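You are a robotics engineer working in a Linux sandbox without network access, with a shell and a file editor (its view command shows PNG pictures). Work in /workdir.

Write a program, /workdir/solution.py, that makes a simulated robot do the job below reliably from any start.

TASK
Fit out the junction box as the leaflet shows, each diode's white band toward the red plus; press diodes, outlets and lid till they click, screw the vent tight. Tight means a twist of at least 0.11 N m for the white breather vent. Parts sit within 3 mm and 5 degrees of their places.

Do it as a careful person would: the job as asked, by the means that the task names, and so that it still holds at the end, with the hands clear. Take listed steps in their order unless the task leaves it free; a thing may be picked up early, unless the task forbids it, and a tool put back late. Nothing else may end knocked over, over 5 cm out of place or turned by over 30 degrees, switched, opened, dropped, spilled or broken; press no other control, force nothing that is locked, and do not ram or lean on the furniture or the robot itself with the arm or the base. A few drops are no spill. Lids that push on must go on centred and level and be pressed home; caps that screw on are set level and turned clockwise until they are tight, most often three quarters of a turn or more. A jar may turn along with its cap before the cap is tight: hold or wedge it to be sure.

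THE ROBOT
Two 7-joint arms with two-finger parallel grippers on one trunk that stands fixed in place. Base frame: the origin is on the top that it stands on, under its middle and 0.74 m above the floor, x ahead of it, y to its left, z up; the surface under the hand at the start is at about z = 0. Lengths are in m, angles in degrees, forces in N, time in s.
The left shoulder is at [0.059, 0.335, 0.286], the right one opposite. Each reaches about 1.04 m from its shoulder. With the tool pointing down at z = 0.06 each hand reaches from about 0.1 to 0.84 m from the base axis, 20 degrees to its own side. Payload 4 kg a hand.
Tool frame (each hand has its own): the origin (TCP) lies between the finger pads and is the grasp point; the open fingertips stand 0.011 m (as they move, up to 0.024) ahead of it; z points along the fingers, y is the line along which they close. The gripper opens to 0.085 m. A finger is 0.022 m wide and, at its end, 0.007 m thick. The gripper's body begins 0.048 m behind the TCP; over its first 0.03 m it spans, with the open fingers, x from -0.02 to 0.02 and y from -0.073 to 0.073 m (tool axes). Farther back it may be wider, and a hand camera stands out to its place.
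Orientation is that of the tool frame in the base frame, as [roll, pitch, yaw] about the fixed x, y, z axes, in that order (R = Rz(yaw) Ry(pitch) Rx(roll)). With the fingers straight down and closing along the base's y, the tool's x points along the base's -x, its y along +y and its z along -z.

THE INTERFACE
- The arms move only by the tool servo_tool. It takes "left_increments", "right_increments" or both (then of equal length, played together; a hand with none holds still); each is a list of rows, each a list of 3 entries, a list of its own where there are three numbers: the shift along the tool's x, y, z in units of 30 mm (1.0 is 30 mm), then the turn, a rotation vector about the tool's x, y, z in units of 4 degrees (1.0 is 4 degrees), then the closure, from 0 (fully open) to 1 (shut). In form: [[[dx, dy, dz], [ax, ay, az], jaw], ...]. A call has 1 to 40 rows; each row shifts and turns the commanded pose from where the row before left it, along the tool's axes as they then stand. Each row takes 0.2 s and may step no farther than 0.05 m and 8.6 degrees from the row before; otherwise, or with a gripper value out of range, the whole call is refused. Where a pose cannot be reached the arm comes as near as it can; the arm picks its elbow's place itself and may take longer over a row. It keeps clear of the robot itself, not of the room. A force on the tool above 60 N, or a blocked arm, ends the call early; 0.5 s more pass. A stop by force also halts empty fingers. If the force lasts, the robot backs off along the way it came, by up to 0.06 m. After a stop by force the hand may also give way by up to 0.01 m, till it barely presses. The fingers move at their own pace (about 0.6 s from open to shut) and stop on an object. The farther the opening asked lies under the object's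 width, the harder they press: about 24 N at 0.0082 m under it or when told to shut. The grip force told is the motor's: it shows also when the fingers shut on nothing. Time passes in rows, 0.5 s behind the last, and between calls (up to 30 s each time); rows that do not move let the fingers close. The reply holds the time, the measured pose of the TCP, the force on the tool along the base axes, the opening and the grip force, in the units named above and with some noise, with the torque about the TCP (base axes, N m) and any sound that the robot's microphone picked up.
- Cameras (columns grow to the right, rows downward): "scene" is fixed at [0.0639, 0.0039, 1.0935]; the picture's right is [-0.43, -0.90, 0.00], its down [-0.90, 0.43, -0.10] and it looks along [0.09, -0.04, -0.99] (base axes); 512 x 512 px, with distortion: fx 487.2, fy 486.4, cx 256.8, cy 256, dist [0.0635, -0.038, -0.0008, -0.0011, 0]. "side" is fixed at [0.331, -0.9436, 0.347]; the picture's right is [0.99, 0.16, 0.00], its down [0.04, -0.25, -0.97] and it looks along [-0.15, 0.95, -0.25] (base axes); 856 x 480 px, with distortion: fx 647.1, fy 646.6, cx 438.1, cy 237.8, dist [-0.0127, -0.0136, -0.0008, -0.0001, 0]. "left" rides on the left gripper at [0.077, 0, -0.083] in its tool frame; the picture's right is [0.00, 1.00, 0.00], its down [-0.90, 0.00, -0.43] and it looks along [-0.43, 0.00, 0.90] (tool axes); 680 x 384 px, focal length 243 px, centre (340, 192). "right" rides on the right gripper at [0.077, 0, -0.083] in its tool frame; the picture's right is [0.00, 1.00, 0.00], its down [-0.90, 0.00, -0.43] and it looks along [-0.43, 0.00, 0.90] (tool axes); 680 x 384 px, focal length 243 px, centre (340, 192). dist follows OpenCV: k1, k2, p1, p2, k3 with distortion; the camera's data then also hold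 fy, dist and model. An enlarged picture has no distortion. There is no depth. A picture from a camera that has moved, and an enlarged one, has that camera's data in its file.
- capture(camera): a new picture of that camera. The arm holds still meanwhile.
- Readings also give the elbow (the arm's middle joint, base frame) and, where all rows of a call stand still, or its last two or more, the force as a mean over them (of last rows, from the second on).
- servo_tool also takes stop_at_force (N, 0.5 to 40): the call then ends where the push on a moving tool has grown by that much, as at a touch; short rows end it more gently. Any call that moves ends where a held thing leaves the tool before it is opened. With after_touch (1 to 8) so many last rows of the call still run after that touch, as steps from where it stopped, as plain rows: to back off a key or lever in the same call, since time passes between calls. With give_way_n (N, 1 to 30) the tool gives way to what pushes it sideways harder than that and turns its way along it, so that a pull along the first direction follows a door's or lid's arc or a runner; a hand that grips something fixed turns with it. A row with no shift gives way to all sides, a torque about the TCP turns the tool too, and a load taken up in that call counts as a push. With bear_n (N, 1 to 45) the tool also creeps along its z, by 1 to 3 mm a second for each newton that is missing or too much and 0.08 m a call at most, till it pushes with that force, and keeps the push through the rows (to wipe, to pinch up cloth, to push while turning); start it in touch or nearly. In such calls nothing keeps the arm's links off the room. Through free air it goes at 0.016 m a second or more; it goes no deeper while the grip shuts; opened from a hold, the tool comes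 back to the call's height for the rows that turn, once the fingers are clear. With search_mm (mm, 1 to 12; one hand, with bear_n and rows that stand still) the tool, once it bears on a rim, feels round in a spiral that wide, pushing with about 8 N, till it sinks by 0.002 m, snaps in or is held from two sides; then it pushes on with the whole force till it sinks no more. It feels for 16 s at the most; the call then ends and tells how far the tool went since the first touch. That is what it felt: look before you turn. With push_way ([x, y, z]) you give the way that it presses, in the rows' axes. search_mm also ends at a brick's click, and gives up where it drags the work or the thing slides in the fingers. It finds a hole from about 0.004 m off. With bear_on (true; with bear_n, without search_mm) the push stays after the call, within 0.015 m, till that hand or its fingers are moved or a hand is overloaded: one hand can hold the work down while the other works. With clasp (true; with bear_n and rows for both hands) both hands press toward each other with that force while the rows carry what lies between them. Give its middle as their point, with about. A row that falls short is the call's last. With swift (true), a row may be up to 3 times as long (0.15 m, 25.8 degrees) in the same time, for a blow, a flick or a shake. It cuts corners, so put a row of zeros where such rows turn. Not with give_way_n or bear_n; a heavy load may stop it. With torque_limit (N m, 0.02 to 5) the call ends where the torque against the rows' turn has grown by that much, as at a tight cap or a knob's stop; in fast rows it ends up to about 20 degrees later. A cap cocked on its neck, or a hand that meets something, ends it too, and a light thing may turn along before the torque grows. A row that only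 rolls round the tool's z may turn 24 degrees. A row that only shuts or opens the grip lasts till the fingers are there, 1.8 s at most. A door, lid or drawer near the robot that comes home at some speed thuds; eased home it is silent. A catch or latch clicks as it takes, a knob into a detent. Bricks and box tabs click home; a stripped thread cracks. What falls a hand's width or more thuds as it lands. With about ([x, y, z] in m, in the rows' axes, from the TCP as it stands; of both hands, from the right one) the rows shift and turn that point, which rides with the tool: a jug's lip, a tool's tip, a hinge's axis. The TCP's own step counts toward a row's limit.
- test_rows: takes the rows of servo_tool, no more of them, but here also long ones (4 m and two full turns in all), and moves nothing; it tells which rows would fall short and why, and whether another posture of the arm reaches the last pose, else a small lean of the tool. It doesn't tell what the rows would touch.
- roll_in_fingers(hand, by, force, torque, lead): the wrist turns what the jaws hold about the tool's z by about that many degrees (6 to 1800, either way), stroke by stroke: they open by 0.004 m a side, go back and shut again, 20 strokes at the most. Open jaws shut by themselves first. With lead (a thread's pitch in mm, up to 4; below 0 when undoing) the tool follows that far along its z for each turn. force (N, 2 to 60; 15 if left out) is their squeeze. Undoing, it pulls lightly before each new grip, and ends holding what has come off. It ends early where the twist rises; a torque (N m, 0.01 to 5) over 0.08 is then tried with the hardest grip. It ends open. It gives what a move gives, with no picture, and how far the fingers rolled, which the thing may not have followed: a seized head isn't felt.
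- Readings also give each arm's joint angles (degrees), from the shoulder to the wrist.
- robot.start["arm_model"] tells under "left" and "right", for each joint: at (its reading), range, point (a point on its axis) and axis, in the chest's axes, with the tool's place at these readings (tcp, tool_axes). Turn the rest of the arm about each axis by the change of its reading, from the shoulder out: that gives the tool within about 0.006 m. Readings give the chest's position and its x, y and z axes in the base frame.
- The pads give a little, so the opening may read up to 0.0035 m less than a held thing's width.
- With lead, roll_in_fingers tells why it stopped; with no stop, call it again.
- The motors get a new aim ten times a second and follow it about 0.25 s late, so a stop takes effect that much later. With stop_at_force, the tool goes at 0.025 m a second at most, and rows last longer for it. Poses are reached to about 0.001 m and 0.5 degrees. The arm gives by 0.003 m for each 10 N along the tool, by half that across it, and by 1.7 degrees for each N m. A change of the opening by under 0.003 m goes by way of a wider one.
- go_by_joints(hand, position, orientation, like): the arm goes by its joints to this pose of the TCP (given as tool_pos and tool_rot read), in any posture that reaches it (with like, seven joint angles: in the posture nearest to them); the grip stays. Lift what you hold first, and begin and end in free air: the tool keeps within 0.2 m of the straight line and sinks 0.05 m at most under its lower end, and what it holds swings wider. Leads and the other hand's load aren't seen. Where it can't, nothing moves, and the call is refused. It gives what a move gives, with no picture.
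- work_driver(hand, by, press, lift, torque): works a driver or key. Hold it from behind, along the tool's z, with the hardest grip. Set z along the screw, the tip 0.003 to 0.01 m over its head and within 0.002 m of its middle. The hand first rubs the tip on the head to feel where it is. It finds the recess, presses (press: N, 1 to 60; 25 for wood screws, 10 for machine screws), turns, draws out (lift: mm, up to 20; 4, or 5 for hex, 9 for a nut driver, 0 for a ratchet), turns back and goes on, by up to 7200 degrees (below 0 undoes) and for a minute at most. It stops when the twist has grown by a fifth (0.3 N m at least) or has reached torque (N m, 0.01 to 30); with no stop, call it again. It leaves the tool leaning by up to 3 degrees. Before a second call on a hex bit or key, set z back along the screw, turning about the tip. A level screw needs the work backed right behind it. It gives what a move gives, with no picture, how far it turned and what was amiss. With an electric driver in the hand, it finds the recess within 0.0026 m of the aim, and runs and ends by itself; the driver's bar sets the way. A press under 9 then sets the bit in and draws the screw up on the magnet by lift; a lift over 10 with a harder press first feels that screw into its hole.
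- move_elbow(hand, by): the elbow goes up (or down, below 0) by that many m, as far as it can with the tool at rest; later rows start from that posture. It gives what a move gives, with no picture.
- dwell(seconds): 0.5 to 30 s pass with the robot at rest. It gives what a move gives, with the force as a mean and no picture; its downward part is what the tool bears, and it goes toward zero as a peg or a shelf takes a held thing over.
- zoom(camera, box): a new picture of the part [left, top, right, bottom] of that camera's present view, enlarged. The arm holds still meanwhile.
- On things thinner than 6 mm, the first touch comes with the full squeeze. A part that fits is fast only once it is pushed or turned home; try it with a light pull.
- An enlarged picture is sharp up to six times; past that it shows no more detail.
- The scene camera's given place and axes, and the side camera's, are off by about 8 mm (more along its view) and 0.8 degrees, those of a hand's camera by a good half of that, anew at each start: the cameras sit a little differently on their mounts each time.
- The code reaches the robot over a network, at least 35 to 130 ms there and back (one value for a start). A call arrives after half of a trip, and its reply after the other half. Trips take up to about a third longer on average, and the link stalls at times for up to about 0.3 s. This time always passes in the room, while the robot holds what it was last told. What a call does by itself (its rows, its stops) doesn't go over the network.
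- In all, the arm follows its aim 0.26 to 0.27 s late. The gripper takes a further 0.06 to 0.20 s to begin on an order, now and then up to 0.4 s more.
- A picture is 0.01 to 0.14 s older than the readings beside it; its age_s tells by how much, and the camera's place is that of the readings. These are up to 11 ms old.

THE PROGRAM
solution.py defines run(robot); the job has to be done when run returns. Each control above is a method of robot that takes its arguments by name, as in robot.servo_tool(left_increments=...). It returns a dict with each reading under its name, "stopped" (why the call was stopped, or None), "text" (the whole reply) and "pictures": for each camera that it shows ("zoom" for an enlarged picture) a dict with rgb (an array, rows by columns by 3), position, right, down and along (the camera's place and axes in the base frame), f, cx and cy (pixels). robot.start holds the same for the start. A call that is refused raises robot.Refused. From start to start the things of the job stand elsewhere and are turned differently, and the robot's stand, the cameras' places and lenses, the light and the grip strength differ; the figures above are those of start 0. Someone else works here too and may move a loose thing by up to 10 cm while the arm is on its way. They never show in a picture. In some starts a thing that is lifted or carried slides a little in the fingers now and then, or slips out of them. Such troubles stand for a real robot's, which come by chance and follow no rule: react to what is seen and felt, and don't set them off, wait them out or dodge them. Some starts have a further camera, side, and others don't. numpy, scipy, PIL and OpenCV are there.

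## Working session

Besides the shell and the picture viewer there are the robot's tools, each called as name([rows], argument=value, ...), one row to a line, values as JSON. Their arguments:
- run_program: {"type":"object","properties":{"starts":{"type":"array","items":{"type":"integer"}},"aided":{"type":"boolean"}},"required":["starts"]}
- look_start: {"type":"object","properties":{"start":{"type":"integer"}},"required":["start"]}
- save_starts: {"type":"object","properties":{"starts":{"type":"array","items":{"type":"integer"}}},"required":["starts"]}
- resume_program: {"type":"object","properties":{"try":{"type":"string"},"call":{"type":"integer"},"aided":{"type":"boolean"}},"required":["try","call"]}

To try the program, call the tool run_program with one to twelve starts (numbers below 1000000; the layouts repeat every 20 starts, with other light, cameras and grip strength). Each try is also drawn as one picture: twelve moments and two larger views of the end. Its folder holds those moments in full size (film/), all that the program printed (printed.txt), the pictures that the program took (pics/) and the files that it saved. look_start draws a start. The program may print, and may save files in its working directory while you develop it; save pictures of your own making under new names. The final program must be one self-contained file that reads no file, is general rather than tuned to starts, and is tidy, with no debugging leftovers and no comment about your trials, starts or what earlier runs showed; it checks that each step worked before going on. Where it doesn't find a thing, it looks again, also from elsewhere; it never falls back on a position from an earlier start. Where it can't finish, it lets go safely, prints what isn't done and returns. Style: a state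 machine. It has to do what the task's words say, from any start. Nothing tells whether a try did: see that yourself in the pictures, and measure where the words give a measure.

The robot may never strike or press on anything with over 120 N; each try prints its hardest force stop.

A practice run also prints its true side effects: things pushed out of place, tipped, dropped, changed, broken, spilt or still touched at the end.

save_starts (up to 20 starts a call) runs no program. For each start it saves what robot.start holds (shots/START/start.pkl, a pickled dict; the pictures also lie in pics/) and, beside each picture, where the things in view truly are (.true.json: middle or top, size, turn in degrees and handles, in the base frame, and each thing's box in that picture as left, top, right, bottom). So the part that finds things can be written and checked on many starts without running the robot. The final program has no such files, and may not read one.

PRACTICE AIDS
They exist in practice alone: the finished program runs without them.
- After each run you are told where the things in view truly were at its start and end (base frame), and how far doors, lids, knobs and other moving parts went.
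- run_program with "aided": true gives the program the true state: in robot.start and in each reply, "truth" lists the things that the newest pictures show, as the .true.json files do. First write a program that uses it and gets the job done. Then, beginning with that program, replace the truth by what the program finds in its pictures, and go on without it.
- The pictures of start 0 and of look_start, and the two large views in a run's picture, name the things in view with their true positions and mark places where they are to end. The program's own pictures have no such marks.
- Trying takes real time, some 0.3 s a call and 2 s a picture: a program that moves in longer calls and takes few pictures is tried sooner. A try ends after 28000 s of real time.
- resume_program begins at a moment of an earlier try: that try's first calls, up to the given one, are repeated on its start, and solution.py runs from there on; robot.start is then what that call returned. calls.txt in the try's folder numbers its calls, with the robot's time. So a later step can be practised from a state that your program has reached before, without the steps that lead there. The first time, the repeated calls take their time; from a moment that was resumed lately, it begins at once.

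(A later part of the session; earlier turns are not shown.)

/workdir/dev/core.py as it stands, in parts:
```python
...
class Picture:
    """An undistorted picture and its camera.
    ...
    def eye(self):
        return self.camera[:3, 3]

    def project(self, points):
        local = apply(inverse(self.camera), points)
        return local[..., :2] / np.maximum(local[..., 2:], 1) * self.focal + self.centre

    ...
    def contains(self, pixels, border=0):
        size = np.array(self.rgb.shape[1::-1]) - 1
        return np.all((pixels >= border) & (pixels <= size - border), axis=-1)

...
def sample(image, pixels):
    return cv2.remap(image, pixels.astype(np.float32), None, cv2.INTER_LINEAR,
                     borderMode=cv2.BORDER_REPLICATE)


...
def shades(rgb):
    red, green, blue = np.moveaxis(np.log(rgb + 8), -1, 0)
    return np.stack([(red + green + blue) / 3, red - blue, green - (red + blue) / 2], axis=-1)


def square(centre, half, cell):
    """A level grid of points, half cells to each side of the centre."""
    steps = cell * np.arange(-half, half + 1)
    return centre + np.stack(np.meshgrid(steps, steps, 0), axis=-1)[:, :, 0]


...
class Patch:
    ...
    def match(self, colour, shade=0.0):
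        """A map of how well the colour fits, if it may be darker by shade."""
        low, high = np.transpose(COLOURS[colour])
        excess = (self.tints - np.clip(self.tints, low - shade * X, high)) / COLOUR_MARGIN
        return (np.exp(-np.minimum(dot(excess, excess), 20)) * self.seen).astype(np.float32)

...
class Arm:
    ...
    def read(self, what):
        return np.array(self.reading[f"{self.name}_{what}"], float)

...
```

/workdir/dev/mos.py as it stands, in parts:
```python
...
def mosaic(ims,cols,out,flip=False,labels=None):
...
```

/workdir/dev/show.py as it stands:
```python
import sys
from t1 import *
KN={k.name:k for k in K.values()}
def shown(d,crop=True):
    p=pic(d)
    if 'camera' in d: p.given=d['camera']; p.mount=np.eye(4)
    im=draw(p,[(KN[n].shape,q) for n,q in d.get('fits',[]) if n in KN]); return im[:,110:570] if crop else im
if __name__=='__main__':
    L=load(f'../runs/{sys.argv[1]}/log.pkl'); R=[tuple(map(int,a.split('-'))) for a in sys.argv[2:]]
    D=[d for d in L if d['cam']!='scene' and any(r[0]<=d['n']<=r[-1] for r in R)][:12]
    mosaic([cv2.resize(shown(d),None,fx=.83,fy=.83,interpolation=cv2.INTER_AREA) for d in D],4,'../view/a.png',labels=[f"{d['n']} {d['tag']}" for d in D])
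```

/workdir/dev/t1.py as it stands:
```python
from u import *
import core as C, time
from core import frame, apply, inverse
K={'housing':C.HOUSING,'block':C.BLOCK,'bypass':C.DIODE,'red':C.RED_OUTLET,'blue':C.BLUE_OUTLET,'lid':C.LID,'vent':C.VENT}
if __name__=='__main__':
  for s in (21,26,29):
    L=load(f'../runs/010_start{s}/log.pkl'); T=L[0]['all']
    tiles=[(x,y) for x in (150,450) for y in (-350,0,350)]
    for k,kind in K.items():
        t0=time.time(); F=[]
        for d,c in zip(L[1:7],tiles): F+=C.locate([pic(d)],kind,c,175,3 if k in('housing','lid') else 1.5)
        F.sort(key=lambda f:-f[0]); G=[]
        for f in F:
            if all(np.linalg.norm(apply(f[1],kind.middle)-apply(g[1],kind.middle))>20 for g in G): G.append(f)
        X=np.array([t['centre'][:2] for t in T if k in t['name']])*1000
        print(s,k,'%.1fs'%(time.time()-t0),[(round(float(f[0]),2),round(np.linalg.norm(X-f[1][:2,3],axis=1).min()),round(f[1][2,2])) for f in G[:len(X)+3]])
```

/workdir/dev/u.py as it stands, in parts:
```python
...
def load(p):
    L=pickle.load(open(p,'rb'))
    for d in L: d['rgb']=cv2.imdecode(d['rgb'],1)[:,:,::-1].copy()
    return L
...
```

run_program(starts=[40,41,42,43,44,45,46,47,50,52], aided=false)

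```text
start 40: the program ran to its end; ended at 715 s after 398 calls; force stops 0; side effects: none; picture: runs/024_start40/film.png
truly, at the start (base frame, m): brass terminal block middle [0.181, -0.068, 0.005], turned 87.0 degrees; brass terminal block middle [0.493, 0.075, 0.005], turned 7.0 degrees; brass terminal block middle [0.157, 0.243, 0.005], turned 107.0 degrees; brass terminal block middle [0.498, -0.159, 0.005], turned -107.0 degrees; bypass diode middle [0.259, 0.055, 0.01], turned 89.0 degrees; bypass diode middle [0.512, -0.009, 0.01], turned 124.0 degrees; bypass diode middle [0.278, 0.215, 0.01], turned 79.0 degrees; red cable outlet middle [0.338, -0.26, 0.01], turned 92.0 degrees; blue cable outlet middle [0.08, -0.208, 0.01], turned 92.0 degrees; finned lid middle [0.456, -0.283, 0.011], turned 102.0 degrees; white breather vent middle [0.284, -0.109, 0.01], turned -91.0 degrees; junction box leaflet middle [0.637, -0.08, 0.133], turned -90.0 degrees; diode board middle [0.408, 0.11, 0.006], turned -90.0 degrees; scrap tray middle [0.428, 0.33, 0.015], turned -90.0 degrees; junction box housing middle [0.378, -0.08, 0.021], turned -90.0 degrees; worn wheel middle [0.288, 0.34, 0.013], turned -90.0 degrees
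truly, at the end (base frame, m): brass terminal block middle [0.384, -0.067, 0.015], turned 91.0 degrees; brass terminal block middle [0.385, -0.119, 0.015], turned 91.0 degrees; brass terminal block middle [0.384, -0.093, 0.015], turned 91.0 degrees; brass terminal block middle [0.384, -0.041, 0.015], turned -90.0 degrees; bypass diode middle [0.384, -0.105, 0.023], turned -89.0 degrees; bypass diode middle [0.384, -0.079, 0.023], turned -89.0 degrees; bypass diode middle [0.384, -0.053, 0.023], turned -89.0 degrees; red cable outlet middle [0.328, -0.041, 0.026], turned -89.0 degrees; blue cable outlet middle [0.329, -0.119, 0.026], turned -90.0 degrees; finned lid middle [0.378, -0.08, 0.042], turned 91.0 degrees; white breather vent middle [0.378, -0.08, 0.056], turned -177.0 degrees; roller parts board middle [0.368, 0.62, 0.01], turned -90.0 degrees; untidy teal t-shirt middle [0.316, -0.79, 0.008], its own corners (two of the hem, then the upper outer ends) [[0.125, -0.697, 0.002], [0.233, -0.61, 0.002], [0.131, -0.799, 0.008], [0.118, -0.723, 0.001]], the middle of its top edge [0.453, -0.603, 0.011], 33% lying open; new wheel middle [0.428, 0.62, 0.021], turned -90.0 degrees; worn wheel middle [0.288, 0.34, 0.013], turned -90.0 degrees
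All parts are fitted.
real 1044 s, 343 MB

start 41: the program ran to its end; ended at 1001 s after 528 calls; force stops 0; side effects: none; picture: runs/024_start41/film.png
truly, at the start (base frame, m): brass terminal block middle [0.383, 0.277, 0.005], turned -33.0 degrees; brass terminal block middle [0.185, 0.014, 0.005], turned -70.0 degrees; brass terminal block middle [0.174, 0.244, 0.005], turned -41.0 degrees; brass terminal block middle [0.436, 0.041, 0.005], turned 92.0 degrees; bypass diode middle [0.232, 0.115, 0.01], turned 67.0 degrees; bypass diode middle [0.449, 0.126, 0.01], turned -67.0 degrees; bypass diode middle [0.189, 0.175, 0.01], turned 118.0 degrees; red cable outlet middle [0.215, -0.353, 0.01], turned -149.0 degrees; blue cable outlet middle [0.049, -0.143, 0.01], turned -157.0 degrees; finned lid middle [0.387, -0.333, 0.011], turned 74.0 degrees; white breather vent middle [0.351, -0.171, 0.01], turned -54.0 degrees; junction box leaflet middle [0.587, -0.03, 0.133], turned -90.0 degrees; roller leaflet middle [0.586, 0.53, 0.133], turned -90.0 degrees; scrap tray middle [0.378, 0.38, 0.015], turned -90.0 degrees; junction box housing middle [0.328, -0.03, 0.021], turned -90.0 degrees; worn wheel middle [0.238, 0.39, 0.013], turned -90.0 degrees
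truly, at the end (base frame, m): brass terminal block middle [0.334, -0.069, 0.015], turned -89.0 degrees; brass terminal block middle [0.333, 0.009, 0.015], turned -89.0 degrees; brass terminal block middle [0.334, -0.043, 0.015], turned -90.0 degrees; brass terminal block middle [0.334, -0.017, 0.015], turned 91.0 degrees; bypass diode middle [0.334, -0.03, 0.023], turned -89.0 degrees; bypass diode middle [0.334, -0.004, 0.023], turned -89.0 degrees; bypass diode middle [0.334, -0.055, 0.023], turned -89.0 degrees; red cable outlet middle [0.278, 0.009, 0.026], turned -90.0 degrees; blue cable outlet middle [0.279, -0.069, 0.026], turned -90.0 degrees; finned lid middle [0.328, -0.03, 0.042], turned -90.0 degrees; white breather vent middle [0.328, -0.03, 0.056], turned -24.0 degrees; untidy teal t-shirt middle [0.266, -0.74, 0.008], its own corners (two of the hem, then the upper outer ends) [[0.075, -0.647, 0.002], [0.183, -0.56, 0.002], [0.081, -0.749, 0.008], [0.068, -0.673, 0.001]], the middle of its top edge [0.403, -0.553, 0.011], 33% lying open; roller parts board middle [0.318, 0.67, 0.01], turned -90.0 degrees; new wheel middle [0.378, 0.67, 0.021], turned -90.0 degrees; worn wheel middle [0.238, 0.39, 0.013], turned -90.0 degrees; scrap tray middle [0.378, 0.38, 0.015], turned -90.0 degrees
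carry: stopped in row 23 (left hand): the held thing left the tool; the commanded pose is now the measured one
carry: the red outlet has slid in the fingers
All parts are fitted.
real 1475 s, 431 MB

start 42: the program ran to its end; ended at 704 s after 390 calls; force stops 0; side effects: none; picture: runs/024_start42/film.png
truly, at the start (base frame, m): brass terminal block middle [0.229, 0.0, 0.005], turned -74.0 degrees; brass terminal block middle [0.463, 0.224, 0.005], turned 14.0 degrees; brass terminal block middle [0.214, -0.107, 0.005], turned 49.0 degrees; brass terminal block middle [0.493, 0.103, 0.005], turned 153.0 degrees; bypass diode middle [0.485, 0.172, 0.01], turned -122.0 degrees; bypass diode middle [0.312, 0.143, 0.01], turned 5.0 degrees; bypass diode middle [0.106, -0.056, 0.01], turned 122.0 degrees; red cable outlet middle [0.266, -0.405, 0.01], turned 129.0 degrees; blue cable outlet middle [0.23, -0.249, 0.01], turned -87.0 degrees; finned lid middle [0.402, -0.34, 0.011], turned -86.0 degrees; white breather vent middle [0.321, 0.255, 0.01], turned 20.0 degrees; diode board middle [0.408, 0.11, 0.006], turned -90.0 degrees; scrap tray middle [0.428, 0.33, 0.015], turned -90.0 degrees; junction box leaflet middle [0.637, -0.08, 0.133], turned -90.0 degrees; junction box housing middle [0.378, -0.08, 0.021], turned -90.0 degrees; roller leaflet middle [0.637, 0.48, 0.133], turned -90.0 degrees
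truly, at the end (base frame, m): brass terminal block middle [0.384, -0.093, 0.015], turned -89.0 degrees; brass terminal block middle [0.385, -0.119, 0.015], turned -89.0 degrees; brass terminal block middle [0.384, -0.041, 0.015], turned -89.0 degrees; brass terminal block middle [0.384, -0.067, 0.015], turned 91.0 degrees; bypass diode middle [0.384, -0.054, 0.023], turned -89.0 degrees; bypass diode middle [0.384, -0.106, 0.023], turned -89.0 degrees; red cable outlet middle [0.328, -0.041, 0.026], turned -89.0 degrees; blue cable outlet middle [0.329, -0.119, 0.026], turned -89.0 degrees; finned lid middle [0.378, -0.08, 0.042], turned -89.0 degrees; white breather vent middle [0.378, -0.08, 0.056], turned -21.0 degrees; roller parts board middle [0.368, 0.62, 0.01], turned -90.0 degrees; untidy teal t-shirt middle [0.316, -0.79, 0.008], its own corners (two of the hem, then the upper outer ends) [[0.125, -0.697, 0.002], [0.233, -0.61, 0.002], [0.131, -0.799, 0.008], [0.118, -0.723, 0.001]], the middle of its top edge [0.453, -0.603, 0.011], 33% lying open; new wheel middle [0.428, 0.62, 0.021], turned -90.0 degrees; worn wheel middle [0.288, 0.34, 0.013], turned -90.0 degrees
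All parts are fitted.
real 1031 s, 340 MB

start 43: the program ran to its end; ended at 788 s after 458 calls; force stops 0; side effects: none; picture: runs/024_start43/film.png
truly, at the start (base frame, m): brass terminal block middle [0.244, 0.177, 0.005], turned 73.0 degrees; brass terminal block middle [0.241, 0.113, 0.005], turned -174.0 degrees; brass terminal block middle [0.489, -0.058, 0.005], turned 57.0 degrees; brass terminal block middle [0.129, -0.03, 0.005], turned -117.0 degrees; bypass diode middle [0.291, 0.076, 0.01], turned -93.0 degrees; bypass diode middle [0.346, -0.181, 0.01], turned 17.0 degrees; bypass diode middle [0.481, -0.124, 0.01], turned -74.0 degrees; red cable outlet middle [0.25, -0.092, 0.01], turned 26.0 degrees; blue cable outlet middle [0.22, -0.237, 0.01], turned 174.0 degrees; finned lid middle [0.418, -0.304, 0.011], turned -86.0 degrees; white breather vent middle [0.269, 0.013, 0.01], turned -50.0 degrees; diode board middle [0.408, 0.11, 0.006], turned -90.0 degrees; junction box leaflet middle [0.637, -0.08, 0.133], turned -90.0 degrees; junction box housing middle [0.378, -0.08, 0.021], turned -90.0 degrees; scrap tray middle [0.428, 0.33, 0.015], turned -90.0 degrees; worn wheel middle [0.288, 0.34, 0.013], turned -90.0 degrees
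truly, at the end (base frame, m): brass terminal block middle [0.384, -0.118, 0.015], turned 90.0 degrees; brass terminal block middle [0.383, -0.04, 0.015], turned 91.0 degrees; brass terminal block middle [0.384, -0.066, 0.015], turned 91.0 degrees; brass terminal block middle [0.384, -0.092, 0.015], turned -89.0 degrees; bypass diode middle [0.384, -0.053, 0.023], turned -89.0 degrees; bypass diode middle [0.384, -0.105, 0.023], turned -89.0 degrees; bypass diode middle [0.384, -0.079, 0.023], turned -89.0 degrees; red cable outlet middle [0.328, -0.041, 0.026], turned -89.0 degrees; blue cable outlet middle [0.329, -0.119, 0.026], turned -90.0 degrees; finned lid middle [0.378, -0.08, 0.042], turned -89.0 degrees; white breather vent middle [0.378, -0.08, 0.056], turned -144.0 degrees; roller parts board middle [0.368, 0.62, 0.01], turned -90.0 degrees; untidy teal t-shirt middle [0.316, -0.79, 0.008], its own corners (two of the hem, then the upper outer ends) [[0.125, -0.697, 0.002], [0.233, -0.61, 0.002], [0.131, -0.799, 0.008], [0.118, -0.723, 0.001]], the middle of its top edge [0.453, -0.603, 0.011], 33% lying open; new wheel middle [0.428, 0.62, 0.021], turned -90.0 degrees; worn wheel middle [0.288, 0.34, 0.013], turned -90.0 degrees
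pick: the diode is not where it should be
All parts are fitted.
real 1193 s, 364 MB

start 44: the program ran to its end; ended at 768 s after 441 calls; force stops 0; side effects: none; picture: runs/024_start44/film.png
truly, at the start (base frame, m): brass terminal block middle [0.134, 0.093, 0.005], turned -19.0 degrees; brass terminal block middle [0.254, 0.087, 0.005], turned -44.0 degrees; brass terminal block middle [0.105, 0.02, 0.005], turned 102.0 degrees; brass terminal block middle [0.233, -0.077, 0.005], turned 85.0 degrees; bypass diode middle [0.484, 0.01, 0.01], turned -129.0 degrees; bypass diode middle [0.211, -0.007, 0.01], turned 63.0 degrees; bypass diode middle [0.274, 0.264, 0.01], turned -105.0 degrees; red cable outlet middle [0.273, -0.244, 0.01], turned -15.0 degrees; blue cable outlet middle [0.151, -0.186, 0.01], turned 45.0 degrees; finned lid middle [0.427, -0.349, 0.011], turned 89.0 degrees; white breather vent middle [0.202, 0.257, 0.01], turned 19.0 degrees; roller leaflet middle [0.637, 0.48, 0.133], turned -90.0 degrees; junction box leaflet middle [0.616, -0.057, 0.133], turned -89.0 degrees; scrap tray middle [0.428, 0.33, 0.015], turned -90.0 degrees; junction box housing middle [0.378, -0.08, 0.021], turned -90.0 degrees; new wheel middle [0.428, 0.62, 0.021], turned -90.0 degrees
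truly, at the end (base frame, m): brass terminal block middle [0.384, -0.092, 0.015], turned -89.0 degrees; brass terminal block middle [0.383, -0.041, 0.015], turned -89.0 degrees; brass terminal block middle [0.385, -0.118, 0.015], turned 91.0 degrees; brass terminal block middle [0.384, -0.066, 0.015], turned -89.0 degrees; bypass diode middle [0.384, -0.079, 0.023], turned -89.0 degrees; bypass diode middle [0.384, -0.105, 0.023], turned -89.0 degrees; bypass diode middle [0.384, -0.053, 0.023], turned -89.0 degrees; red cable outlet middle [0.328, -0.041, 0.026], turned -89.0 degrees; blue cable outlet middle [0.329, -0.119, 0.026], turned -90.0 degrees; finned lid middle [0.378, -0.08, 0.042], turned 90.0 degrees; white breather vent middle [0.378, -0.08, 0.056], turned -12.0 degrees; roller parts board middle [0.368, 0.62, 0.01], turned -90.0 degrees; untidy teal t-shirt middle [0.316, -0.79, 0.008], its own corners (two of the hem, then the upper outer ends) [[0.125, -0.697, 0.002], [0.233, -0.61, 0.002], [0.131, -0.799, 0.008], [0.118, -0.723, 0.001]], the middle of its top edge [0.453, -0.603, 0.011], 33% lying open; new wheel middle [0.428, 0.62, 0.021], turned -90.0 degrees; worn wheel middle [0.288, 0.34, 0.013], turned -90.0 degrees
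All parts are fitted.
real 1072 s, 281 MB

start 45: the program ran to its end; ended at 726 s after 428 calls; force stops 0; side effects: none; picture: runs/024_start45/film.png
truly, at the start (base frame, m): brass terminal block middle [0.273, 0.002, 0.005], turned -155.0 degrees; brass terminal block middle [0.255, -0.151, 0.005], turned -45.0 degrees; brass terminal block middle [0.132, 0.013, 0.005], turned -92.0 degrees; brass terminal block middle [0.227, 0.096, 0.005], turned 48.0 degrees; bypass diode middle [0.457, 0.011, 0.01], turned 83.0 degrees; bypass diode middle [0.202, -0.09, 0.01], turned -154.0 degrees; bypass diode middle [0.29, 0.155, 0.01], turned 36.0 degrees; red cable outlet middle [0.381, -0.386, 0.01], turned -96.0 degrees; blue cable outlet middle [0.158, -0.168, 0.01], turned 52.0 degrees; finned lid middle [0.36, -0.248, 0.011], turned -178.0 degrees; white breather vent middle [0.105, 0.146, 0.01], turned 129.0 degrees; scrap tray middle [0.428, 0.33, 0.015], turned -90.0 degrees; diode board middle [0.408, 0.11, 0.006], turned -90.0 degrees; junction box leaflet middle [0.605, -0.063, 0.133], turned -97.0 degrees; junction box housing middle [0.378, -0.08, 0.021], turned -90.0 degrees; roller leaflet middle [0.637, 0.48, 0.133], turned -90.0 degrees
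truly, at the end (base frame, m): brass terminal block middle [0.384, -0.119, 0.015], turned -90.0 degrees; brass terminal block middle [0.384, -0.067, 0.015], turned -89.0 degrees; brass terminal block middle [0.383, -0.041, 0.015], turned -89.0 degrees; brass terminal block middle [0.384, -0.093, 0.015], turned -90.0 degrees; bypass diode middle [0.384, -0.08, 0.023], turned -89.0 degrees; bypass diode middle [0.384, -0.106, 0.023], turned -89.0 degrees; bypass diode middle [0.384, -0.054, 0.023], turned -89.0 degrees; red cable outlet middle [0.328, -0.042, 0.026], turned -90.0 degrees; blue cable outlet middle [0.329, -0.12, 0.026], turned -89.0 degrees; finned lid middle [0.378, -0.08, 0.042], turned -90.0 degrees; white breather vent middle [0.378, -0.08, 0.056], turned 25.0 degrees; roller parts board middle [0.368, 0.62, 0.01], turned -90.0 degrees; untidy teal t-shirt middle [0.316, -0.79, 0.008], its own corners (two of the hem, then the upper outer ends) [[0.125, -0.697, 0.002], [0.232, -0.61, 0.002], [0.13, -0.799, 0.008], [0.117, -0.723, 0.001]], the middle of its top edge [0.453, -0.603, 0.011], 33% lying open; new wheel middle [0.428, 0.62, 0.021], turned -90.0 degrees; worn wheel middle [0.288, 0.34, 0.013], turned -90.0 degrees
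All parts are fitted.
real 1047 s, 365 MB

start 46: the program ran to its end; ended at 733 s after 431 calls; force stops 0; side effects: none; picture: runs/024_start46/film.png
truly, at the start (base frame, m): brass terminal block middle [0.19, 0.206, 0.005], turned 33.0 degrees; brass terminal block middle [0.269, -0.043, 0.005], turned 66.0 degrees; brass terminal block middle [0.303, 0.23, 0.005], turned 88.0 degrees; brass terminal block middle [0.311, 0.341, 0.005], turned 30.0 degrees; bypass diode middle [0.234, 0.304, 0.01], turned 15.0 degrees; bypass diode middle [0.477, 0.068, 0.01], turned -67.0 degrees; bypass diode middle [0.174, 0.125, 0.01], turned -152.0 degrees; red cable outlet middle [0.502, -0.048, 0.01], turned 176.0 degrees; blue cable outlet middle [0.206, -0.244, 0.01], turned -28.0 degrees; finned lid middle [0.345, -0.242, 0.011], turned 37.0 degrees; white breather vent middle [0.306, -0.128, 0.01], turned -136.0 degrees; scrap tray middle [0.428, 0.43, 0.015], turned -90.0 degrees; roller leaflet middle [0.636, 0.58, 0.133], turned -90.0 degrees; junction box housing middle [0.378, 0.02, 0.021], turned -90.0 degrees; worn wheel middle [0.288, 0.44, 0.013], turned -90.0 degrees; junction box leaflet middle [0.637, 0.02, 0.133], turned -90.0 degrees
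truly, at the end (base frame, m): brass terminal block middle [0.384, 0.008, 0.015], turned -89.0 degrees; brass terminal block middle [0.384, 0.034, 0.015], turned 91.0 degrees; brass terminal block middle [0.385, -0.018, 0.015], turned 91.0 degrees; brass terminal block middle [0.384, 0.06, 0.015], turned -89.0 degrees; bypass diode middle [0.384, 0.047, 0.023], turned -89.0 degrees; bypass diode middle [0.384, 0.021, 0.023], turned -89.0 degrees; bypass diode middle [0.384, -0.005, 0.023], turned -89.0 degrees; red cable outlet middle [0.328, 0.059, 0.026], turned -89.0 degrees; blue cable outlet middle [0.329, -0.019, 0.026], turned -89.0 degrees; finned lid middle [0.378, 0.02, 0.042], turned 91.0 degrees; white breather vent middle [0.378, 0.02, 0.056], turned -88.0 degrees; untidy teal t-shirt middle [0.316, -0.69, 0.008], its own corners (two of the hem, then the upper outer ends) [[0.125, -0.597, 0.002], [0.233, -0.51, 0.002], [0.131, -0.699, 0.008], [0.118, -0.623, 0.001]], the middle of its top edge [0.453, -0.503, 0.011], 33% lying open; roller parts board middle [0.368, 0.72, 0.01], turned -90.0 degrees; worn wheel middle [0.288, 0.44, 0.013], turned -90.0 degrees; new wheel middle [0.428, 0.72, 0.021], turned -90.0 degrees; scrap tray middle [0.428, 0.43, 0.015], turned -90.0 degrees
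pick: the diode is not where it should be
All parts are fitted.
real 1069 s, 354 MB

start 47: the program ran to its end; ended at 666 s after 393 calls; force stops 0; side effects: none; picture: runs/024_start47/film.png
truly, at the start (base frame, m): brass terminal block middle [0.28, 0.25, 0.005], turned -16.0 degrees; brass terminal block middle [0.269, -0.013, 0.005], turned -51.0 degrees; brass terminal block middle [0.246, -0.076, 0.005], turned -157.0 degrees; brass terminal block middle [0.277, -0.336, 0.005], turned 29.0 degrees; bypass diode middle [0.503, -0.085, 0.01], turned -82.0 degrees; bypass diode middle [0.139, 0.214, 0.01], turned 103.0 degrees; bypass diode middle [0.265, 0.108, 0.01], turned 144.0 degrees; red cable outlet middle [0.093, -0.031, 0.01], turned -160.0 degrees; blue cable outlet middle [0.363, -0.227, 0.01], turned -96.0 degrees; finned lid middle [0.376, -0.387, 0.011], turned 81.0 degrees; white breather vent middle [0.498, 0.077, 0.01], turned -45.0 degrees; diode board middle [0.408, 0.11, 0.006], turned -90.0 degrees; scrap tray middle [0.428, 0.33, 0.015], turned -90.0 degrees; worn wheel middle [0.288, 0.34, 0.013], turned -90.0 degrees; junction box housing middle [0.378, -0.08, 0.021], turned -90.0 degrees; junction box leaflet middle [0.637, -0.08, 0.133], turned -90.0 degrees
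truly, at the end (base frame, m): brass terminal block middle [0.384, -0.067, 0.015], turned -89.0 degrees; brass terminal block middle [0.384, -0.093, 0.015], turned 91.0 degrees; brass terminal block middle [0.384, -0.119, 0.015], turned 91.0 degrees; brass terminal block middle [0.384, -0.041, 0.015], turned 91.0 degrees; bypass diode middle [0.384, -0.105, 0.023], turned -89.0 degrees; bypass diode middle [0.384, -0.079, 0.023], turned -89.0 degrees; bypass diode middle [0.384, -0.053, 0.023], turned -89.0 degrees; red cable outlet middle [0.328, -0.041, 0.026], turned -89.0 degrees; blue cable outlet middle [0.329, -0.119, 0.026], turned -89.0 degrees; finned lid middle [0.378, -0.08, 0.042], turned 91.0 degrees; white breather vent middle [0.378, -0.08, 0.056], turned -43.0 degrees; roller parts board middle [0.368, 0.62, 0.01], turned -90.0 degrees; untidy teal t-shirt middle [0.316, -0.79, 0.008], its own corners (two of the hem, then the upper outer ends) [[0.125, -0.697, 0.002], [0.232, -0.61, 0.002], [0.13, -0.799, 0.008], [0.117, -0.723, 0.001]], the middle of its top edge [0.453, -0.603, 0.011], 33% lying open; new wheel middle [0.428, 0.62, 0.021], turned -90.0 degrees; worn wheel middle [0.288, 0.34, 0.013], turned -90.0 degrees
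pick: the terminal block is not where it should be
All parts are fitted.
real 953 s, 353 MB

start 50: the program ran to its end; ended at 695 s after 412 calls; force stops 0; side effects: none; picture: runs/024_start50/film.png
truly, at the start (base frame, m): brass terminal block middle [0.474, -0.142, 0.005], turned -171.0 degrees; brass terminal block middle [0.245, -0.112, 0.005], turned 91.0 degrees; brass terminal block middle [0.317, 0.207, 0.005], turned -58.0 degrees; brass terminal block middle [0.495, 0.108, 0.005], turned 82.0 degrees; bypass diode middle [0.412, 0.245, 0.01], turned 82.0 degrees; bypass diode middle [0.235, 0.083, 0.01], turned 51.0 degrees; bypass diode middle [0.297, -0.256, 0.01], turned -42.0 degrees; red cable outlet middle [0.231, -0.039, 0.01], turned -14.0 degrees; blue cable outlet middle [0.221, -0.19, 0.01], turned 163.0 degrees; finned lid middle [0.411, -0.298, 0.011], turned 73.0 degrees; white breather vent middle [0.482, -0.053, 0.01], turned 121.0 degrees; diode board middle [0.408, 0.11, 0.006], turned -90.0 degrees; junction box leaflet middle [0.637, -0.08, 0.133], turned -90.0 degrees; junction box housing middle [0.378, -0.08, 0.021], turned -90.0 degrees; scrap tray middle [0.428, 0.33, 0.015], turned -90.0 degrees; worn wheel middle [0.288, 0.34, 0.013], turned -90.0 degrees
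truly, at the end (base frame, m): brass terminal block middle [0.384, -0.093, 0.015], turned -89.0 degrees; brass terminal block middle [0.384, -0.067, 0.015], turned 91.0 degrees; brass terminal block middle [0.384, -0.119, 0.015], turned 91.0 degrees; brass terminal block middle [0.383, -0.041, 0.015], turned -89.0 degrees; bypass diode middle [0.384, -0.105, 0.023], turned -89.0 degrees; bypass diode middle [0.384, -0.079, 0.023], turned -89.0 degrees; bypass diode middle [0.384, -0.053, 0.023], turned -89.0 degrees; red cable outlet middle [0.328, -0.041, 0.026], turned -90.0 degrees; blue cable outlet middle [0.329, -0.119, 0.026], turned -89.0 degrees; finned lid middle [0.378, -0.08, 0.042], turned 91.0 degrees; white breather vent middle [0.378, -0.08, 0.056], turned 111.0 degrees; roller parts board middle [0.368, 0.62, 0.01], turned -90.0 degrees; untidy teal t-shirt middle [0.316, -0.79, 0.008], its own corners (two of the hem, then the upper outer ends) [[0.125, -0.697, 0.002], [0.233, -0.61, 0.002], [0.131, -0.799, 0.008], [0.118, -0.723, 0.001]], the middle of its top edge [0.453, -0.603, 0.011], 33% lying open; new wheel middle [0.428, 0.62, 0.021], turned -90.0 degrees; worn wheel middle [0.288, 0.34, 0.013], turned -90.0 degrees
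pick: the terminal block is not where it should be
All parts are fitted.
real 1039 s, 367 MB

start 52: the program ran to its end; ended at 1100 s after 642 calls; force stops 0; side effects: none; picture: runs/024_start52/film.png
truly, at the start (base frame, m): brass terminal block middle [0.486, -0.008, 0.005], turned -113.0 degrees; brass terminal block middle [0.115, 0.206, 0.005], turned -123.0 degrees; brass terminal block middle [0.5, 0.167, 0.005], turned 129.0 degrees; brass terminal block middle [0.116, 0.051, 0.005], turned 41.0 degrees; bypass diode middle [0.456, -0.203, 0.01], turned 115.0 degrees; bypass diode middle [0.313, 0.141, 0.01], turned 111.0 degrees; bypass diode middle [0.273, 0.213, 0.01], turned 7.0 degrees; red cable outlet middle [0.26, 0.071, 0.01], turned -42.0 degrees; blue cable outlet middle [0.226, -0.119, 0.01], turned 122.0 degrees; finned lid middle [0.368, -0.332, 0.011], turned 19.0 degrees; white breather vent middle [0.257, -0.004, 0.01], turned -86.0 degrees; junction box leaflet middle [0.637, -0.08, 0.133], turned -90.0 degrees; junction box housing middle [0.378, -0.08, 0.021], turned -90.0 degrees; scrap tray middle [0.428, 0.33, 0.015], turned -90.0 degrees; diode board middle [0.408, 0.11, 0.006], turned -90.0 degrees; roller leaflet middle [0.637, 0.48, 0.133], turned -90.0 degrees
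truly, at the end (base frame, m): brass terminal block middle [0.384, -0.093, 0.015], turned -89.0 degrees; brass terminal block middle [0.383, -0.041, 0.015], turned 91.0 degrees; brass terminal block middle [0.384, -0.119, 0.015], turned -90.0 degrees; brass terminal block middle [0.384, -0.067, 0.015], turned -89.0 degrees; bypass diode middle [0.384, -0.08, 0.023], turned -89.0 degrees; bypass diode middle [0.384, -0.054, 0.023], turned -89.0 degrees; bypass diode middle [0.384, -0.105, 0.023], turned -89.0 degrees; red cable outlet middle [0.328, -0.041, 0.026], turned -89.0 degrees; blue cable outlet middle [0.329, -0.119, 0.026], turned -89.0 degrees; finned lid middle [0.378, -0.08, 0.042], turned 91.0 degrees; white breather vent middle [0.378, -0.08, 0.056], turned -121.0 degrees; roller parts board middle [0.368, 0.62, 0.01], turned -90.0 degrees; untidy teal t-shirt middle [0.316, -0.79, 0.008], its own corners (two of the hem, then the upper outer ends) [[0.125, -0.697, 0.002], [0.233, -0.61, 0.002], [0.131, -0.799, 0.008], [0.118, -0.723, 0.001]], the middle of its top edge [0.453, -0.603, 0.011], 33% lying open; new wheel middle [0.428, 0.62, 0.021], turned -90.0 degrees; worn wheel middle [0.288, 0.34, 0.013], turned -90.0 degrees
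carry: stopped in row 7 (right hand): the held thing left the tool; the commanded pose is now the measured one
carry: the diode is not where it should be
carry: the diode has slid in the fingers
carry: stopped in row 7 (left hand): the held thing left the tool; the commanded pose is now the measured one
All parts are fitted.
real 1510 s, 468 MB
```

```bash
cd /workdir/dev; cat > sumr.py <<'E'
import sys,glob,re
for f in sorted(glob.glob(f'../runs/{sys.argv[1]}*/trace.txt')):
    st=None; clicks=[]; low={}; fmax=0; srch=0; other=set(); loc=[]
    for l in open(f):
        if l.startswith('=='):
            st=l.split()[1]; part=' '.join(l.split()[2:-4])
            if st=='PICK' and last: loc.append(last)
        if 'heard:' in l:
            h=l.split('heard:')[1].split('|')[0].strip()
            if 'snap' in h or 'click' in h: clicks.append(part[0]+st[0])
            else: other.add(h[:30])
        m=re.match(r'   fit (.*) \[.*\] ([0-9.]+)',l)
        if m: low[st[:2]]=min(low.get(st[:2],(9,)),(float(m[2]),m[1][:3]))
        m=re.match(r'   (locate|rummage).*?\[\((-?[0-9.]+),',l)
        if m: last=float(m[2])
        m=re.search(r' F \[(.*?)\]',l)
        if m: fmax=max(fmax,sum(float(x)**2 for x in m[1].split(','))**.5)
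        srch+='search_mm' in l
    print(f.split('/')[2][4:],' '.join(clicks),'F%.0f'%fmax,'srch',srch,' '.join(f'{k}{v[0]}{v[1]}' for k,v in low.items()),'loc',min(loc),other or '')
E
python3 sumr.py 024; cat > inner.py <<'E'
"""the last picture of each run that shows the open box"""
import sys,glob,json,cv2,numpy as np
from show import mosaic
ims=[];lab=[]
for r in sorted(sum((glob.glob(f'../runs/{a}*') for a in sys.argv[1:]),[])):
    best=None
    for f in sorted(glob.glob(r+'/pics/*_zoom.png'),key=lambda f:-int(f.split('/')[-1].split('_')[0]))[:90]:
        im=cv2.imread(f)
        if im.shape[0]==im.shape[1]: continue
        b,g,rr=np.moveaxis(np.log(im.astype(np.float32)+8),-1,0); br=((rr-b>0.35)&(g-(rr+b)/2>0.08)).mean()
        if br>0.02 and (im.mean(-1)<95).mean()>0.15: best=im; break
    if best is not None: ims.append(cv2.resize(best,(300,int(300*best.shape[0]/best.shape[1])),interpolation=cv2.INTER_AREA)); lab.append(r.split('start')[1]+' '+f.split('/')[-1][:4])
mosaic(ims,5,'../view/a.png',labels=lab)
E
OMP_NUM_THREADS=1 python3 inner.py 023 024
```

```text
start40 dP dI dP rP bP lP F24 srch 2 PI0.78ven CA0.71hou CH0.8lid loc 0.71 
start41 dI dI dI rP bP lP F24 srch 7 PI0.76ter CA0.58hou CH0.79lid SE0.85red loc 0.65 
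start42 dI dI dI rP bP lP F23 srch 4 PI0.75blu CA0.61hou CH0.81blu loc 0.68 
start43 dI dI dP rP bP lP F24 srch 2 PI0.0dio CA0.72hou CH0.86lid SE0.9dio loc 0.74 
start44 dI dI dP rP bP lP F23 srch 5 PI0.75ven CA0.67hou CH0.85red SE0.79ven loc 0.76 
start45 dI dI dI rP bP lP F24 srch 3 PI0.63ter SE0.78ter CA0.61hou CH0.8ter loc 0.64 
start46 dP dI dI rP bP lP F24 srch 3 PI0.0dio CA0.76hou CH0.83lid loc 0.67 
start47 dP dI dP rP bP lI F24 srch 1 PI0.51ter CA0.51hou CH0.76lid loc 0.61 
start50 dP dI dI rP bP lP F24 srch 2 PI0.0ter CA0.55hou CH0.83blu loc 0.61 
start52 dI dP dI rP bP lI F22 srch 5 PI0.72ven SE0.56dio CA0.54dio CH0.75lid loc 0.64 
```

View /workdir/view/a.png

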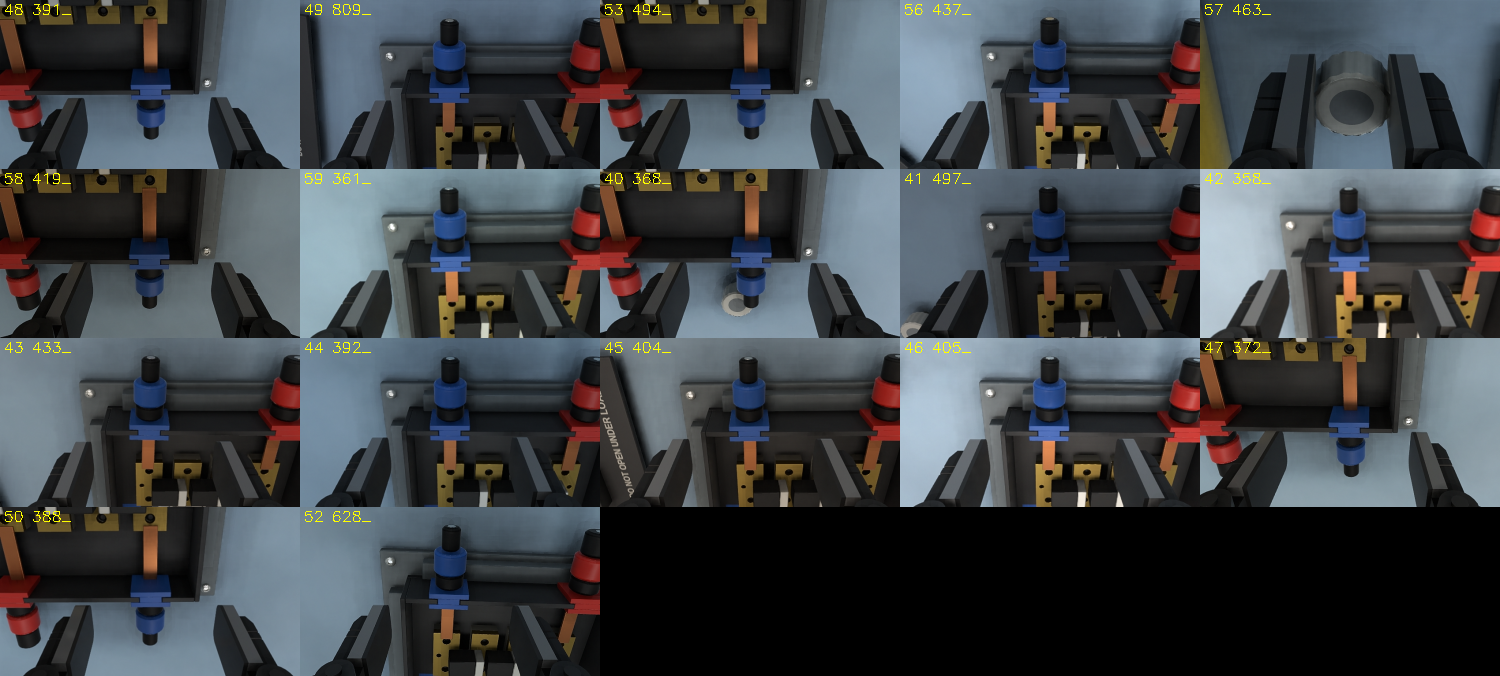

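```bash
cd /workdir/dev; cat > inner.py <<'E'
"""of each run, the late picture that best shows the whole row, laid flat"""
import sys,glob,json,cv2,numpy as np
from show import mosaic, C
import pickle
ims=[];lab=[]
for r in sorted(sum((glob.glob(f'../runs/{a}*') for a in sys.argv[1:]),[])):
    n=int(r.split('start')[1])
    h=[t for t in json.load(open(f'../shots/{n%20}/pics/000_scene.true.json'))['things'] if 'housing' in t['name']][0]['centre']
    c=np.r_[h[0]*1000,h[1]*1000,26.]; G=C.square(c,150,0.5).transpose(1,0,2)[::-1,::-1][40:-40]; opts=[]
    for f in sorted(glob.glob(r+'/pics/*_zoom.png'),key=lambda f:-int(f.split('/')[-1].split('_')[0])):
        d=json.load(open(f[:-3]+'json')); d=d.get('camera',d) if isinstance(d.get('camera'),dict) else d
        if d['position'][2]>0.6 or np.linalg.norm(np.array(d['position'][:2])*1000-c[:2])>200: continue
        d['rgb']=cv2.imread(f)[:,:,::-1]; p=C.Picture(d,np.eye(4)); px=p.project(G)
        im=C.sample(p.rgb,np.ascontiguousarray(px))*p.contains(px)[...,None]; s=C.shades(im)[50:150,50:250]
        br=((s[...,1]>0.35)&(s[...,2]>0.08)).mean()
        if br>0.05: opts.append((br,f,im))
        if len(opts)==7: break
    br,f,im=max(opts,key=lambda o:o[0]); ims.append(np.ascontiguousarray(im[:,:,::-1].astype(np.uint8))); lab.append(str(n))
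mosaic(ims,5,'../view/a.png',labels=lab)
E
cat ../runs/023_start49/pics/809_zoom.json | head -c 500; OMP_NUM_THREADS=1 python3 inner.py 023 024
```

```text
{"position": [0.2011, -0.0672, 0.1555], "right": [-0.0056, 1.0, -0.0025], "down": [0.9006, 0.0062, 0.4345], "along": [0.4345, 0.0002, -0.9006], "f": 585.9, "cx": 329.1, "cy": 142.5, "age_s": 0.028}Traceback (most recent call last):
  File "/workdir/dev/inner.py", line 8, in <module>
    h=[t for t in json.load(open(f'../shots/{n%20}/pics/000_scene.true.json'))['things'] if 'housing' in t['name']][0]['centre']
      ~~~~~~~~~~~~~~~~~~~~~~~~~~~~~~~~~~~~~~~~~~~~~~~~~~~~~~~~~~~~~~~~~~~~~~~~~~~~~~~~~~~~~~~~~~~~~~~~~~~~~~~~~~~~~^^^
IndexError: list index out of range
```

View /workdir/view/a.png

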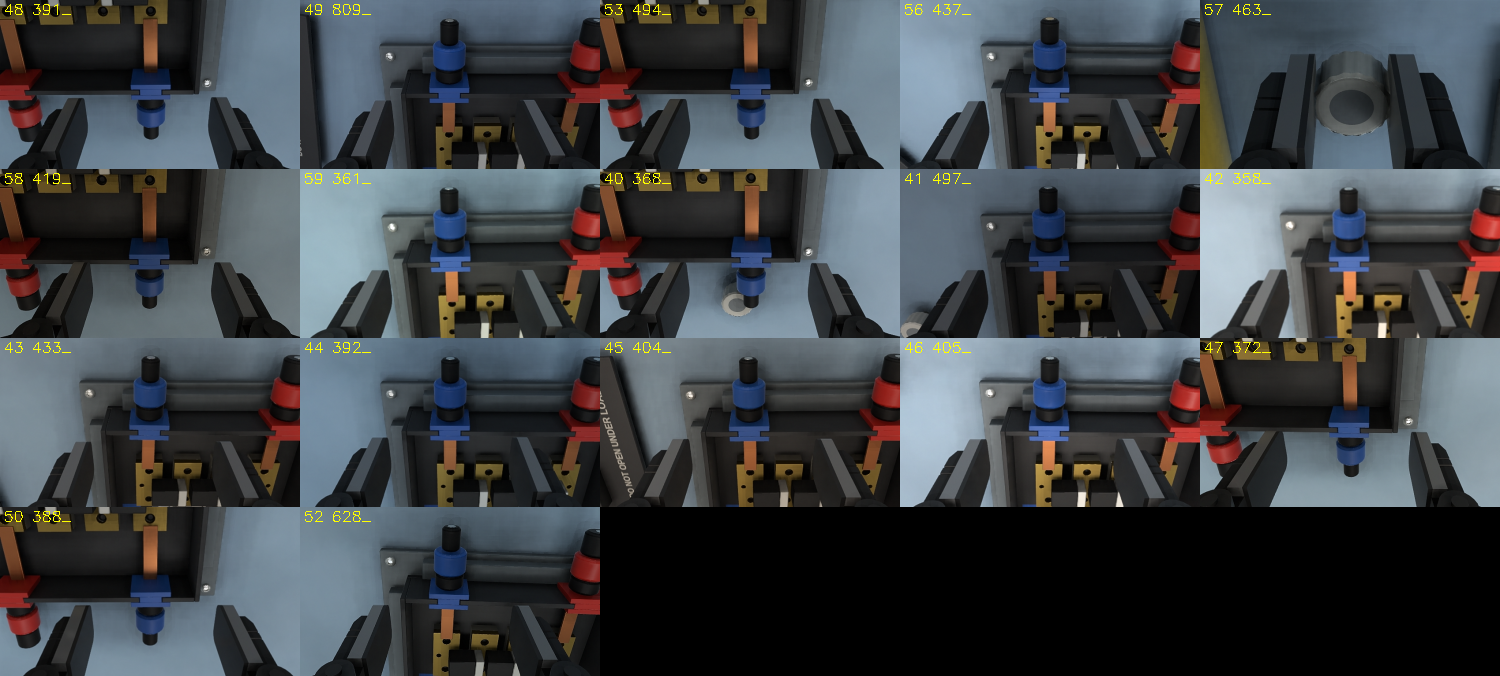

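```bash
cd /workdir/dev; python3 - <<'E'
s=open('inner.py').read()
s=s.replace("for t in json.load(open(f'../shots/{n%20}/pics/000_scene.true.json'))['things'] if","for g in glob.glob(f'../shots/{n%20}/pics/*.true.json') for t in json.load(open(g))['things'] if")
open('inner.py','w').write(s)
E
OMP_NUM_THREADS=1 python3 inner.py 023 024 && echo ok
```

```text
Traceback (most recent call last):
  File "/workdir/dev/inner.py", line 8, in <module>
    h=[t for g in glob.glob(f'../shots/{n%20}/pics/*.true.json') for t in json.load(open(g))['things'] if 'housing' in t['name']][0]['centre']
      ~~~~~~~~~~~~~~~~~~~~~~~~~~~~~~~~~~~~~~~~~~~~~~~~~~~~~~~~~~~~~~~~~~~~~~~~~~~~~~~~~~~~~~~~~~~~~~~~~~~~~~~~~~~~~~~~~~~~~~~~~~~^^^
IndexError: list index out of range
```

```bash
cd /workdir/dev; python3 - <<'E'
s=open('inner.py').read().split('\n')
s[7]="    h=[v['housing'][:3,3]/1000 for g in sorted(glob.glob('../runs/02*/snaps.pkl')) if int(g.split('start')[1].split('/')[0])%20==n%20 for v in list(pickle.load(open(g,'rb')).values())[-1:]][-1]"
open('inner.py','w').write('\n'.join(s).replace("runs/02*/snaps","runs/0*/snaps"))
E
OMP_NUM_THREADS=1 python3 inner.py 023 024 && echo ok
```

```text
ok
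```

View /workdir/view/a.png

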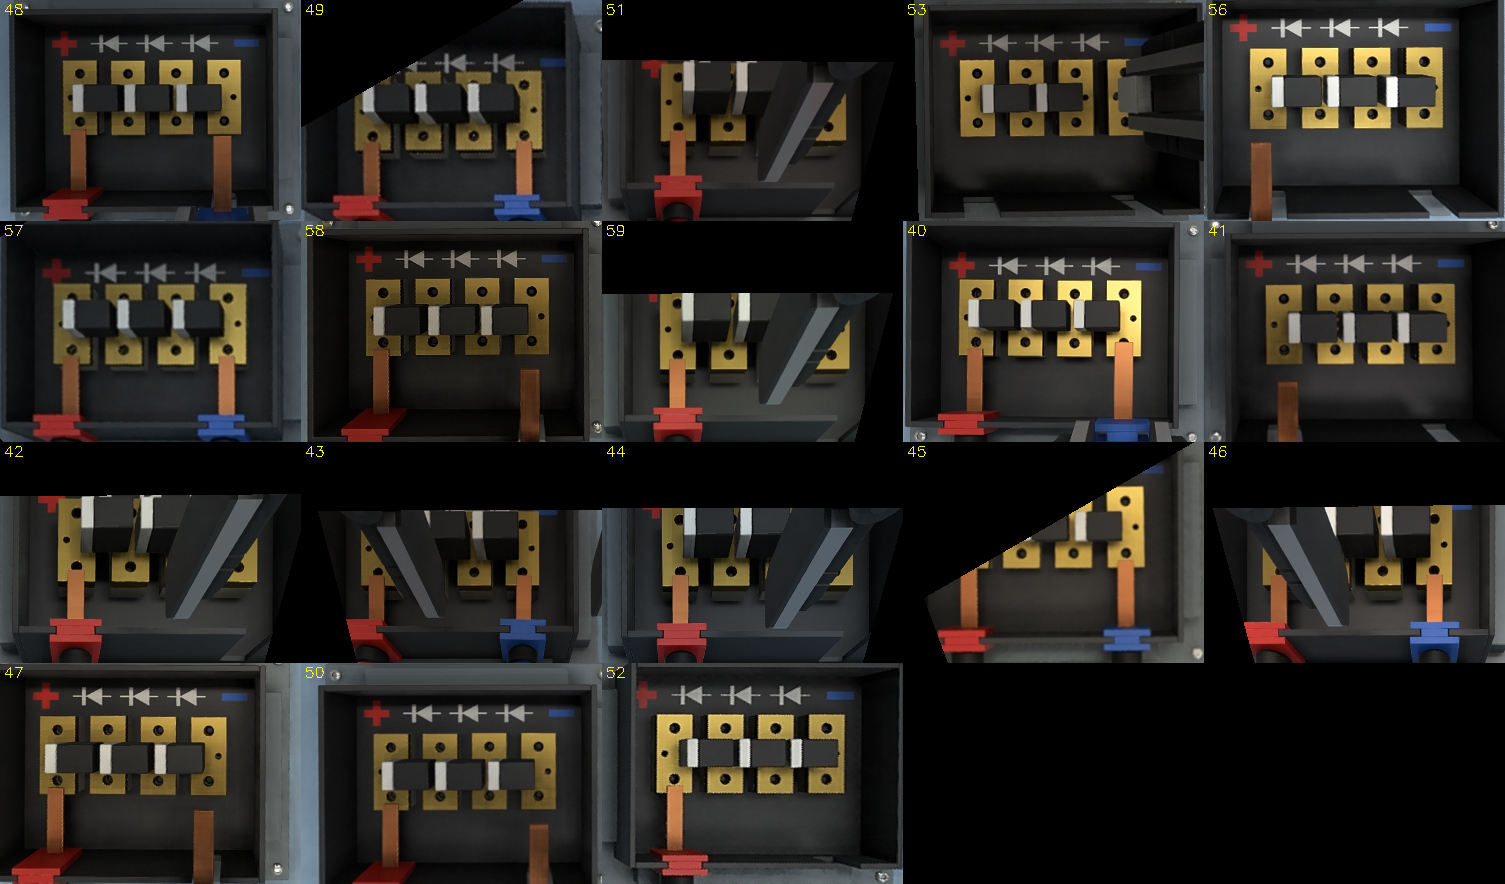

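```bash
cd /workdir/dev; cat > slips.py <<'E'
import sys,glob,re,pickle,numpy as np
for f in sorted(glob.glob(f'../runs/{sys.argv[1]}*/snaps.pkl')):
    S=pickle.load(open(f,'rb')); L=open(f.replace('snaps.pkl','trace.txt')).read().split('\n')
    for i,l in enumerate(L):
        if l.startswith('=='): part=' '.join(l.split()[2:-4])
        if l.startswith(' #') and 'left the tool' in l:
            n=int(l.split()[0][1:]); ks=[k for k in sorted(S) if k>n and S[k]['state'] in('pick','nudge')]
            if not ks: print(f[8:19],part,'never'); continue
            s=S[ks[0]]; q=np.linalg.inv(s['housing'])@s['part']
            seq=''.join(S[k]['state'][0] for k in sorted(S) if k>n and S[k]['done']==s['done'] and S[k]['state']!='find')
            print(f[8:19],part[:8],q[:3,3].round(),q[2,:3].round(1),seq[:40])
E
python3 slips.py 02
```

```text
020_start0/ terminal [77. 62.  9.] [ 0.  1. -0.] pspspcic
020_start14 diode [-63. 302.  -0.] [-0.  0.  1.] pcic
020_start14 blue out [-106.  124.   -0.] [0. 0. 1.] pcic
020_start17 diode [-177.  132.   -0.] [-0. -0.  1.] pcrpcic
020_start17 diode [116. -12.  -0.] [0. 0. 1.] pcic
020_start17 diode [-126.  156.    7.] [ 1.  0. -0.] pspspcic
020_start8/ terminal [-79. 322.   0.] [-0.  0.  1.] pcic
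020_start8/ diode [-78.  37.   0.] [ 0. -0.  1.] pcic
021_start22 vent [-245.  -94.   19.] [-0. -0. -1.] pspspcisc
021_start31 terminal [-94. -37.  10.] [-0. -0. -1.] pspspspcic
021_start31 terminal [  4. -57.  20.] [ 0.  1. -0.] pspcic
021_start31 terminal [-37. 195.  10.] [-0. -0. -1.] psprpspspcic
021_start31 diode [  9. -39.  26.] [1. 0. 0.] pspspspspcic
021_start31 red outlet never
022_start28 terminal [-63. 137.  -0.] [0. 0. 1.] pcic
022_start28 red outl [-67. -54.  19.] [ 0.6 -0.   0.8] pspcipc
022_start28 vent never
022_start31 blue out [-240. -185.   -0.] [ 0. -0.  1.] pcipc
024_start41 terminal [ 26. 136.  13.] [ 0. -0.  1.] pspcic
024_start52 terminal [-301.  248.    9.] [-0.  1.  0.] pspspcic
024_start52 blue out [-183.  -68.   11.] [ 0.1 -1.  -0. ] pspcipc
```

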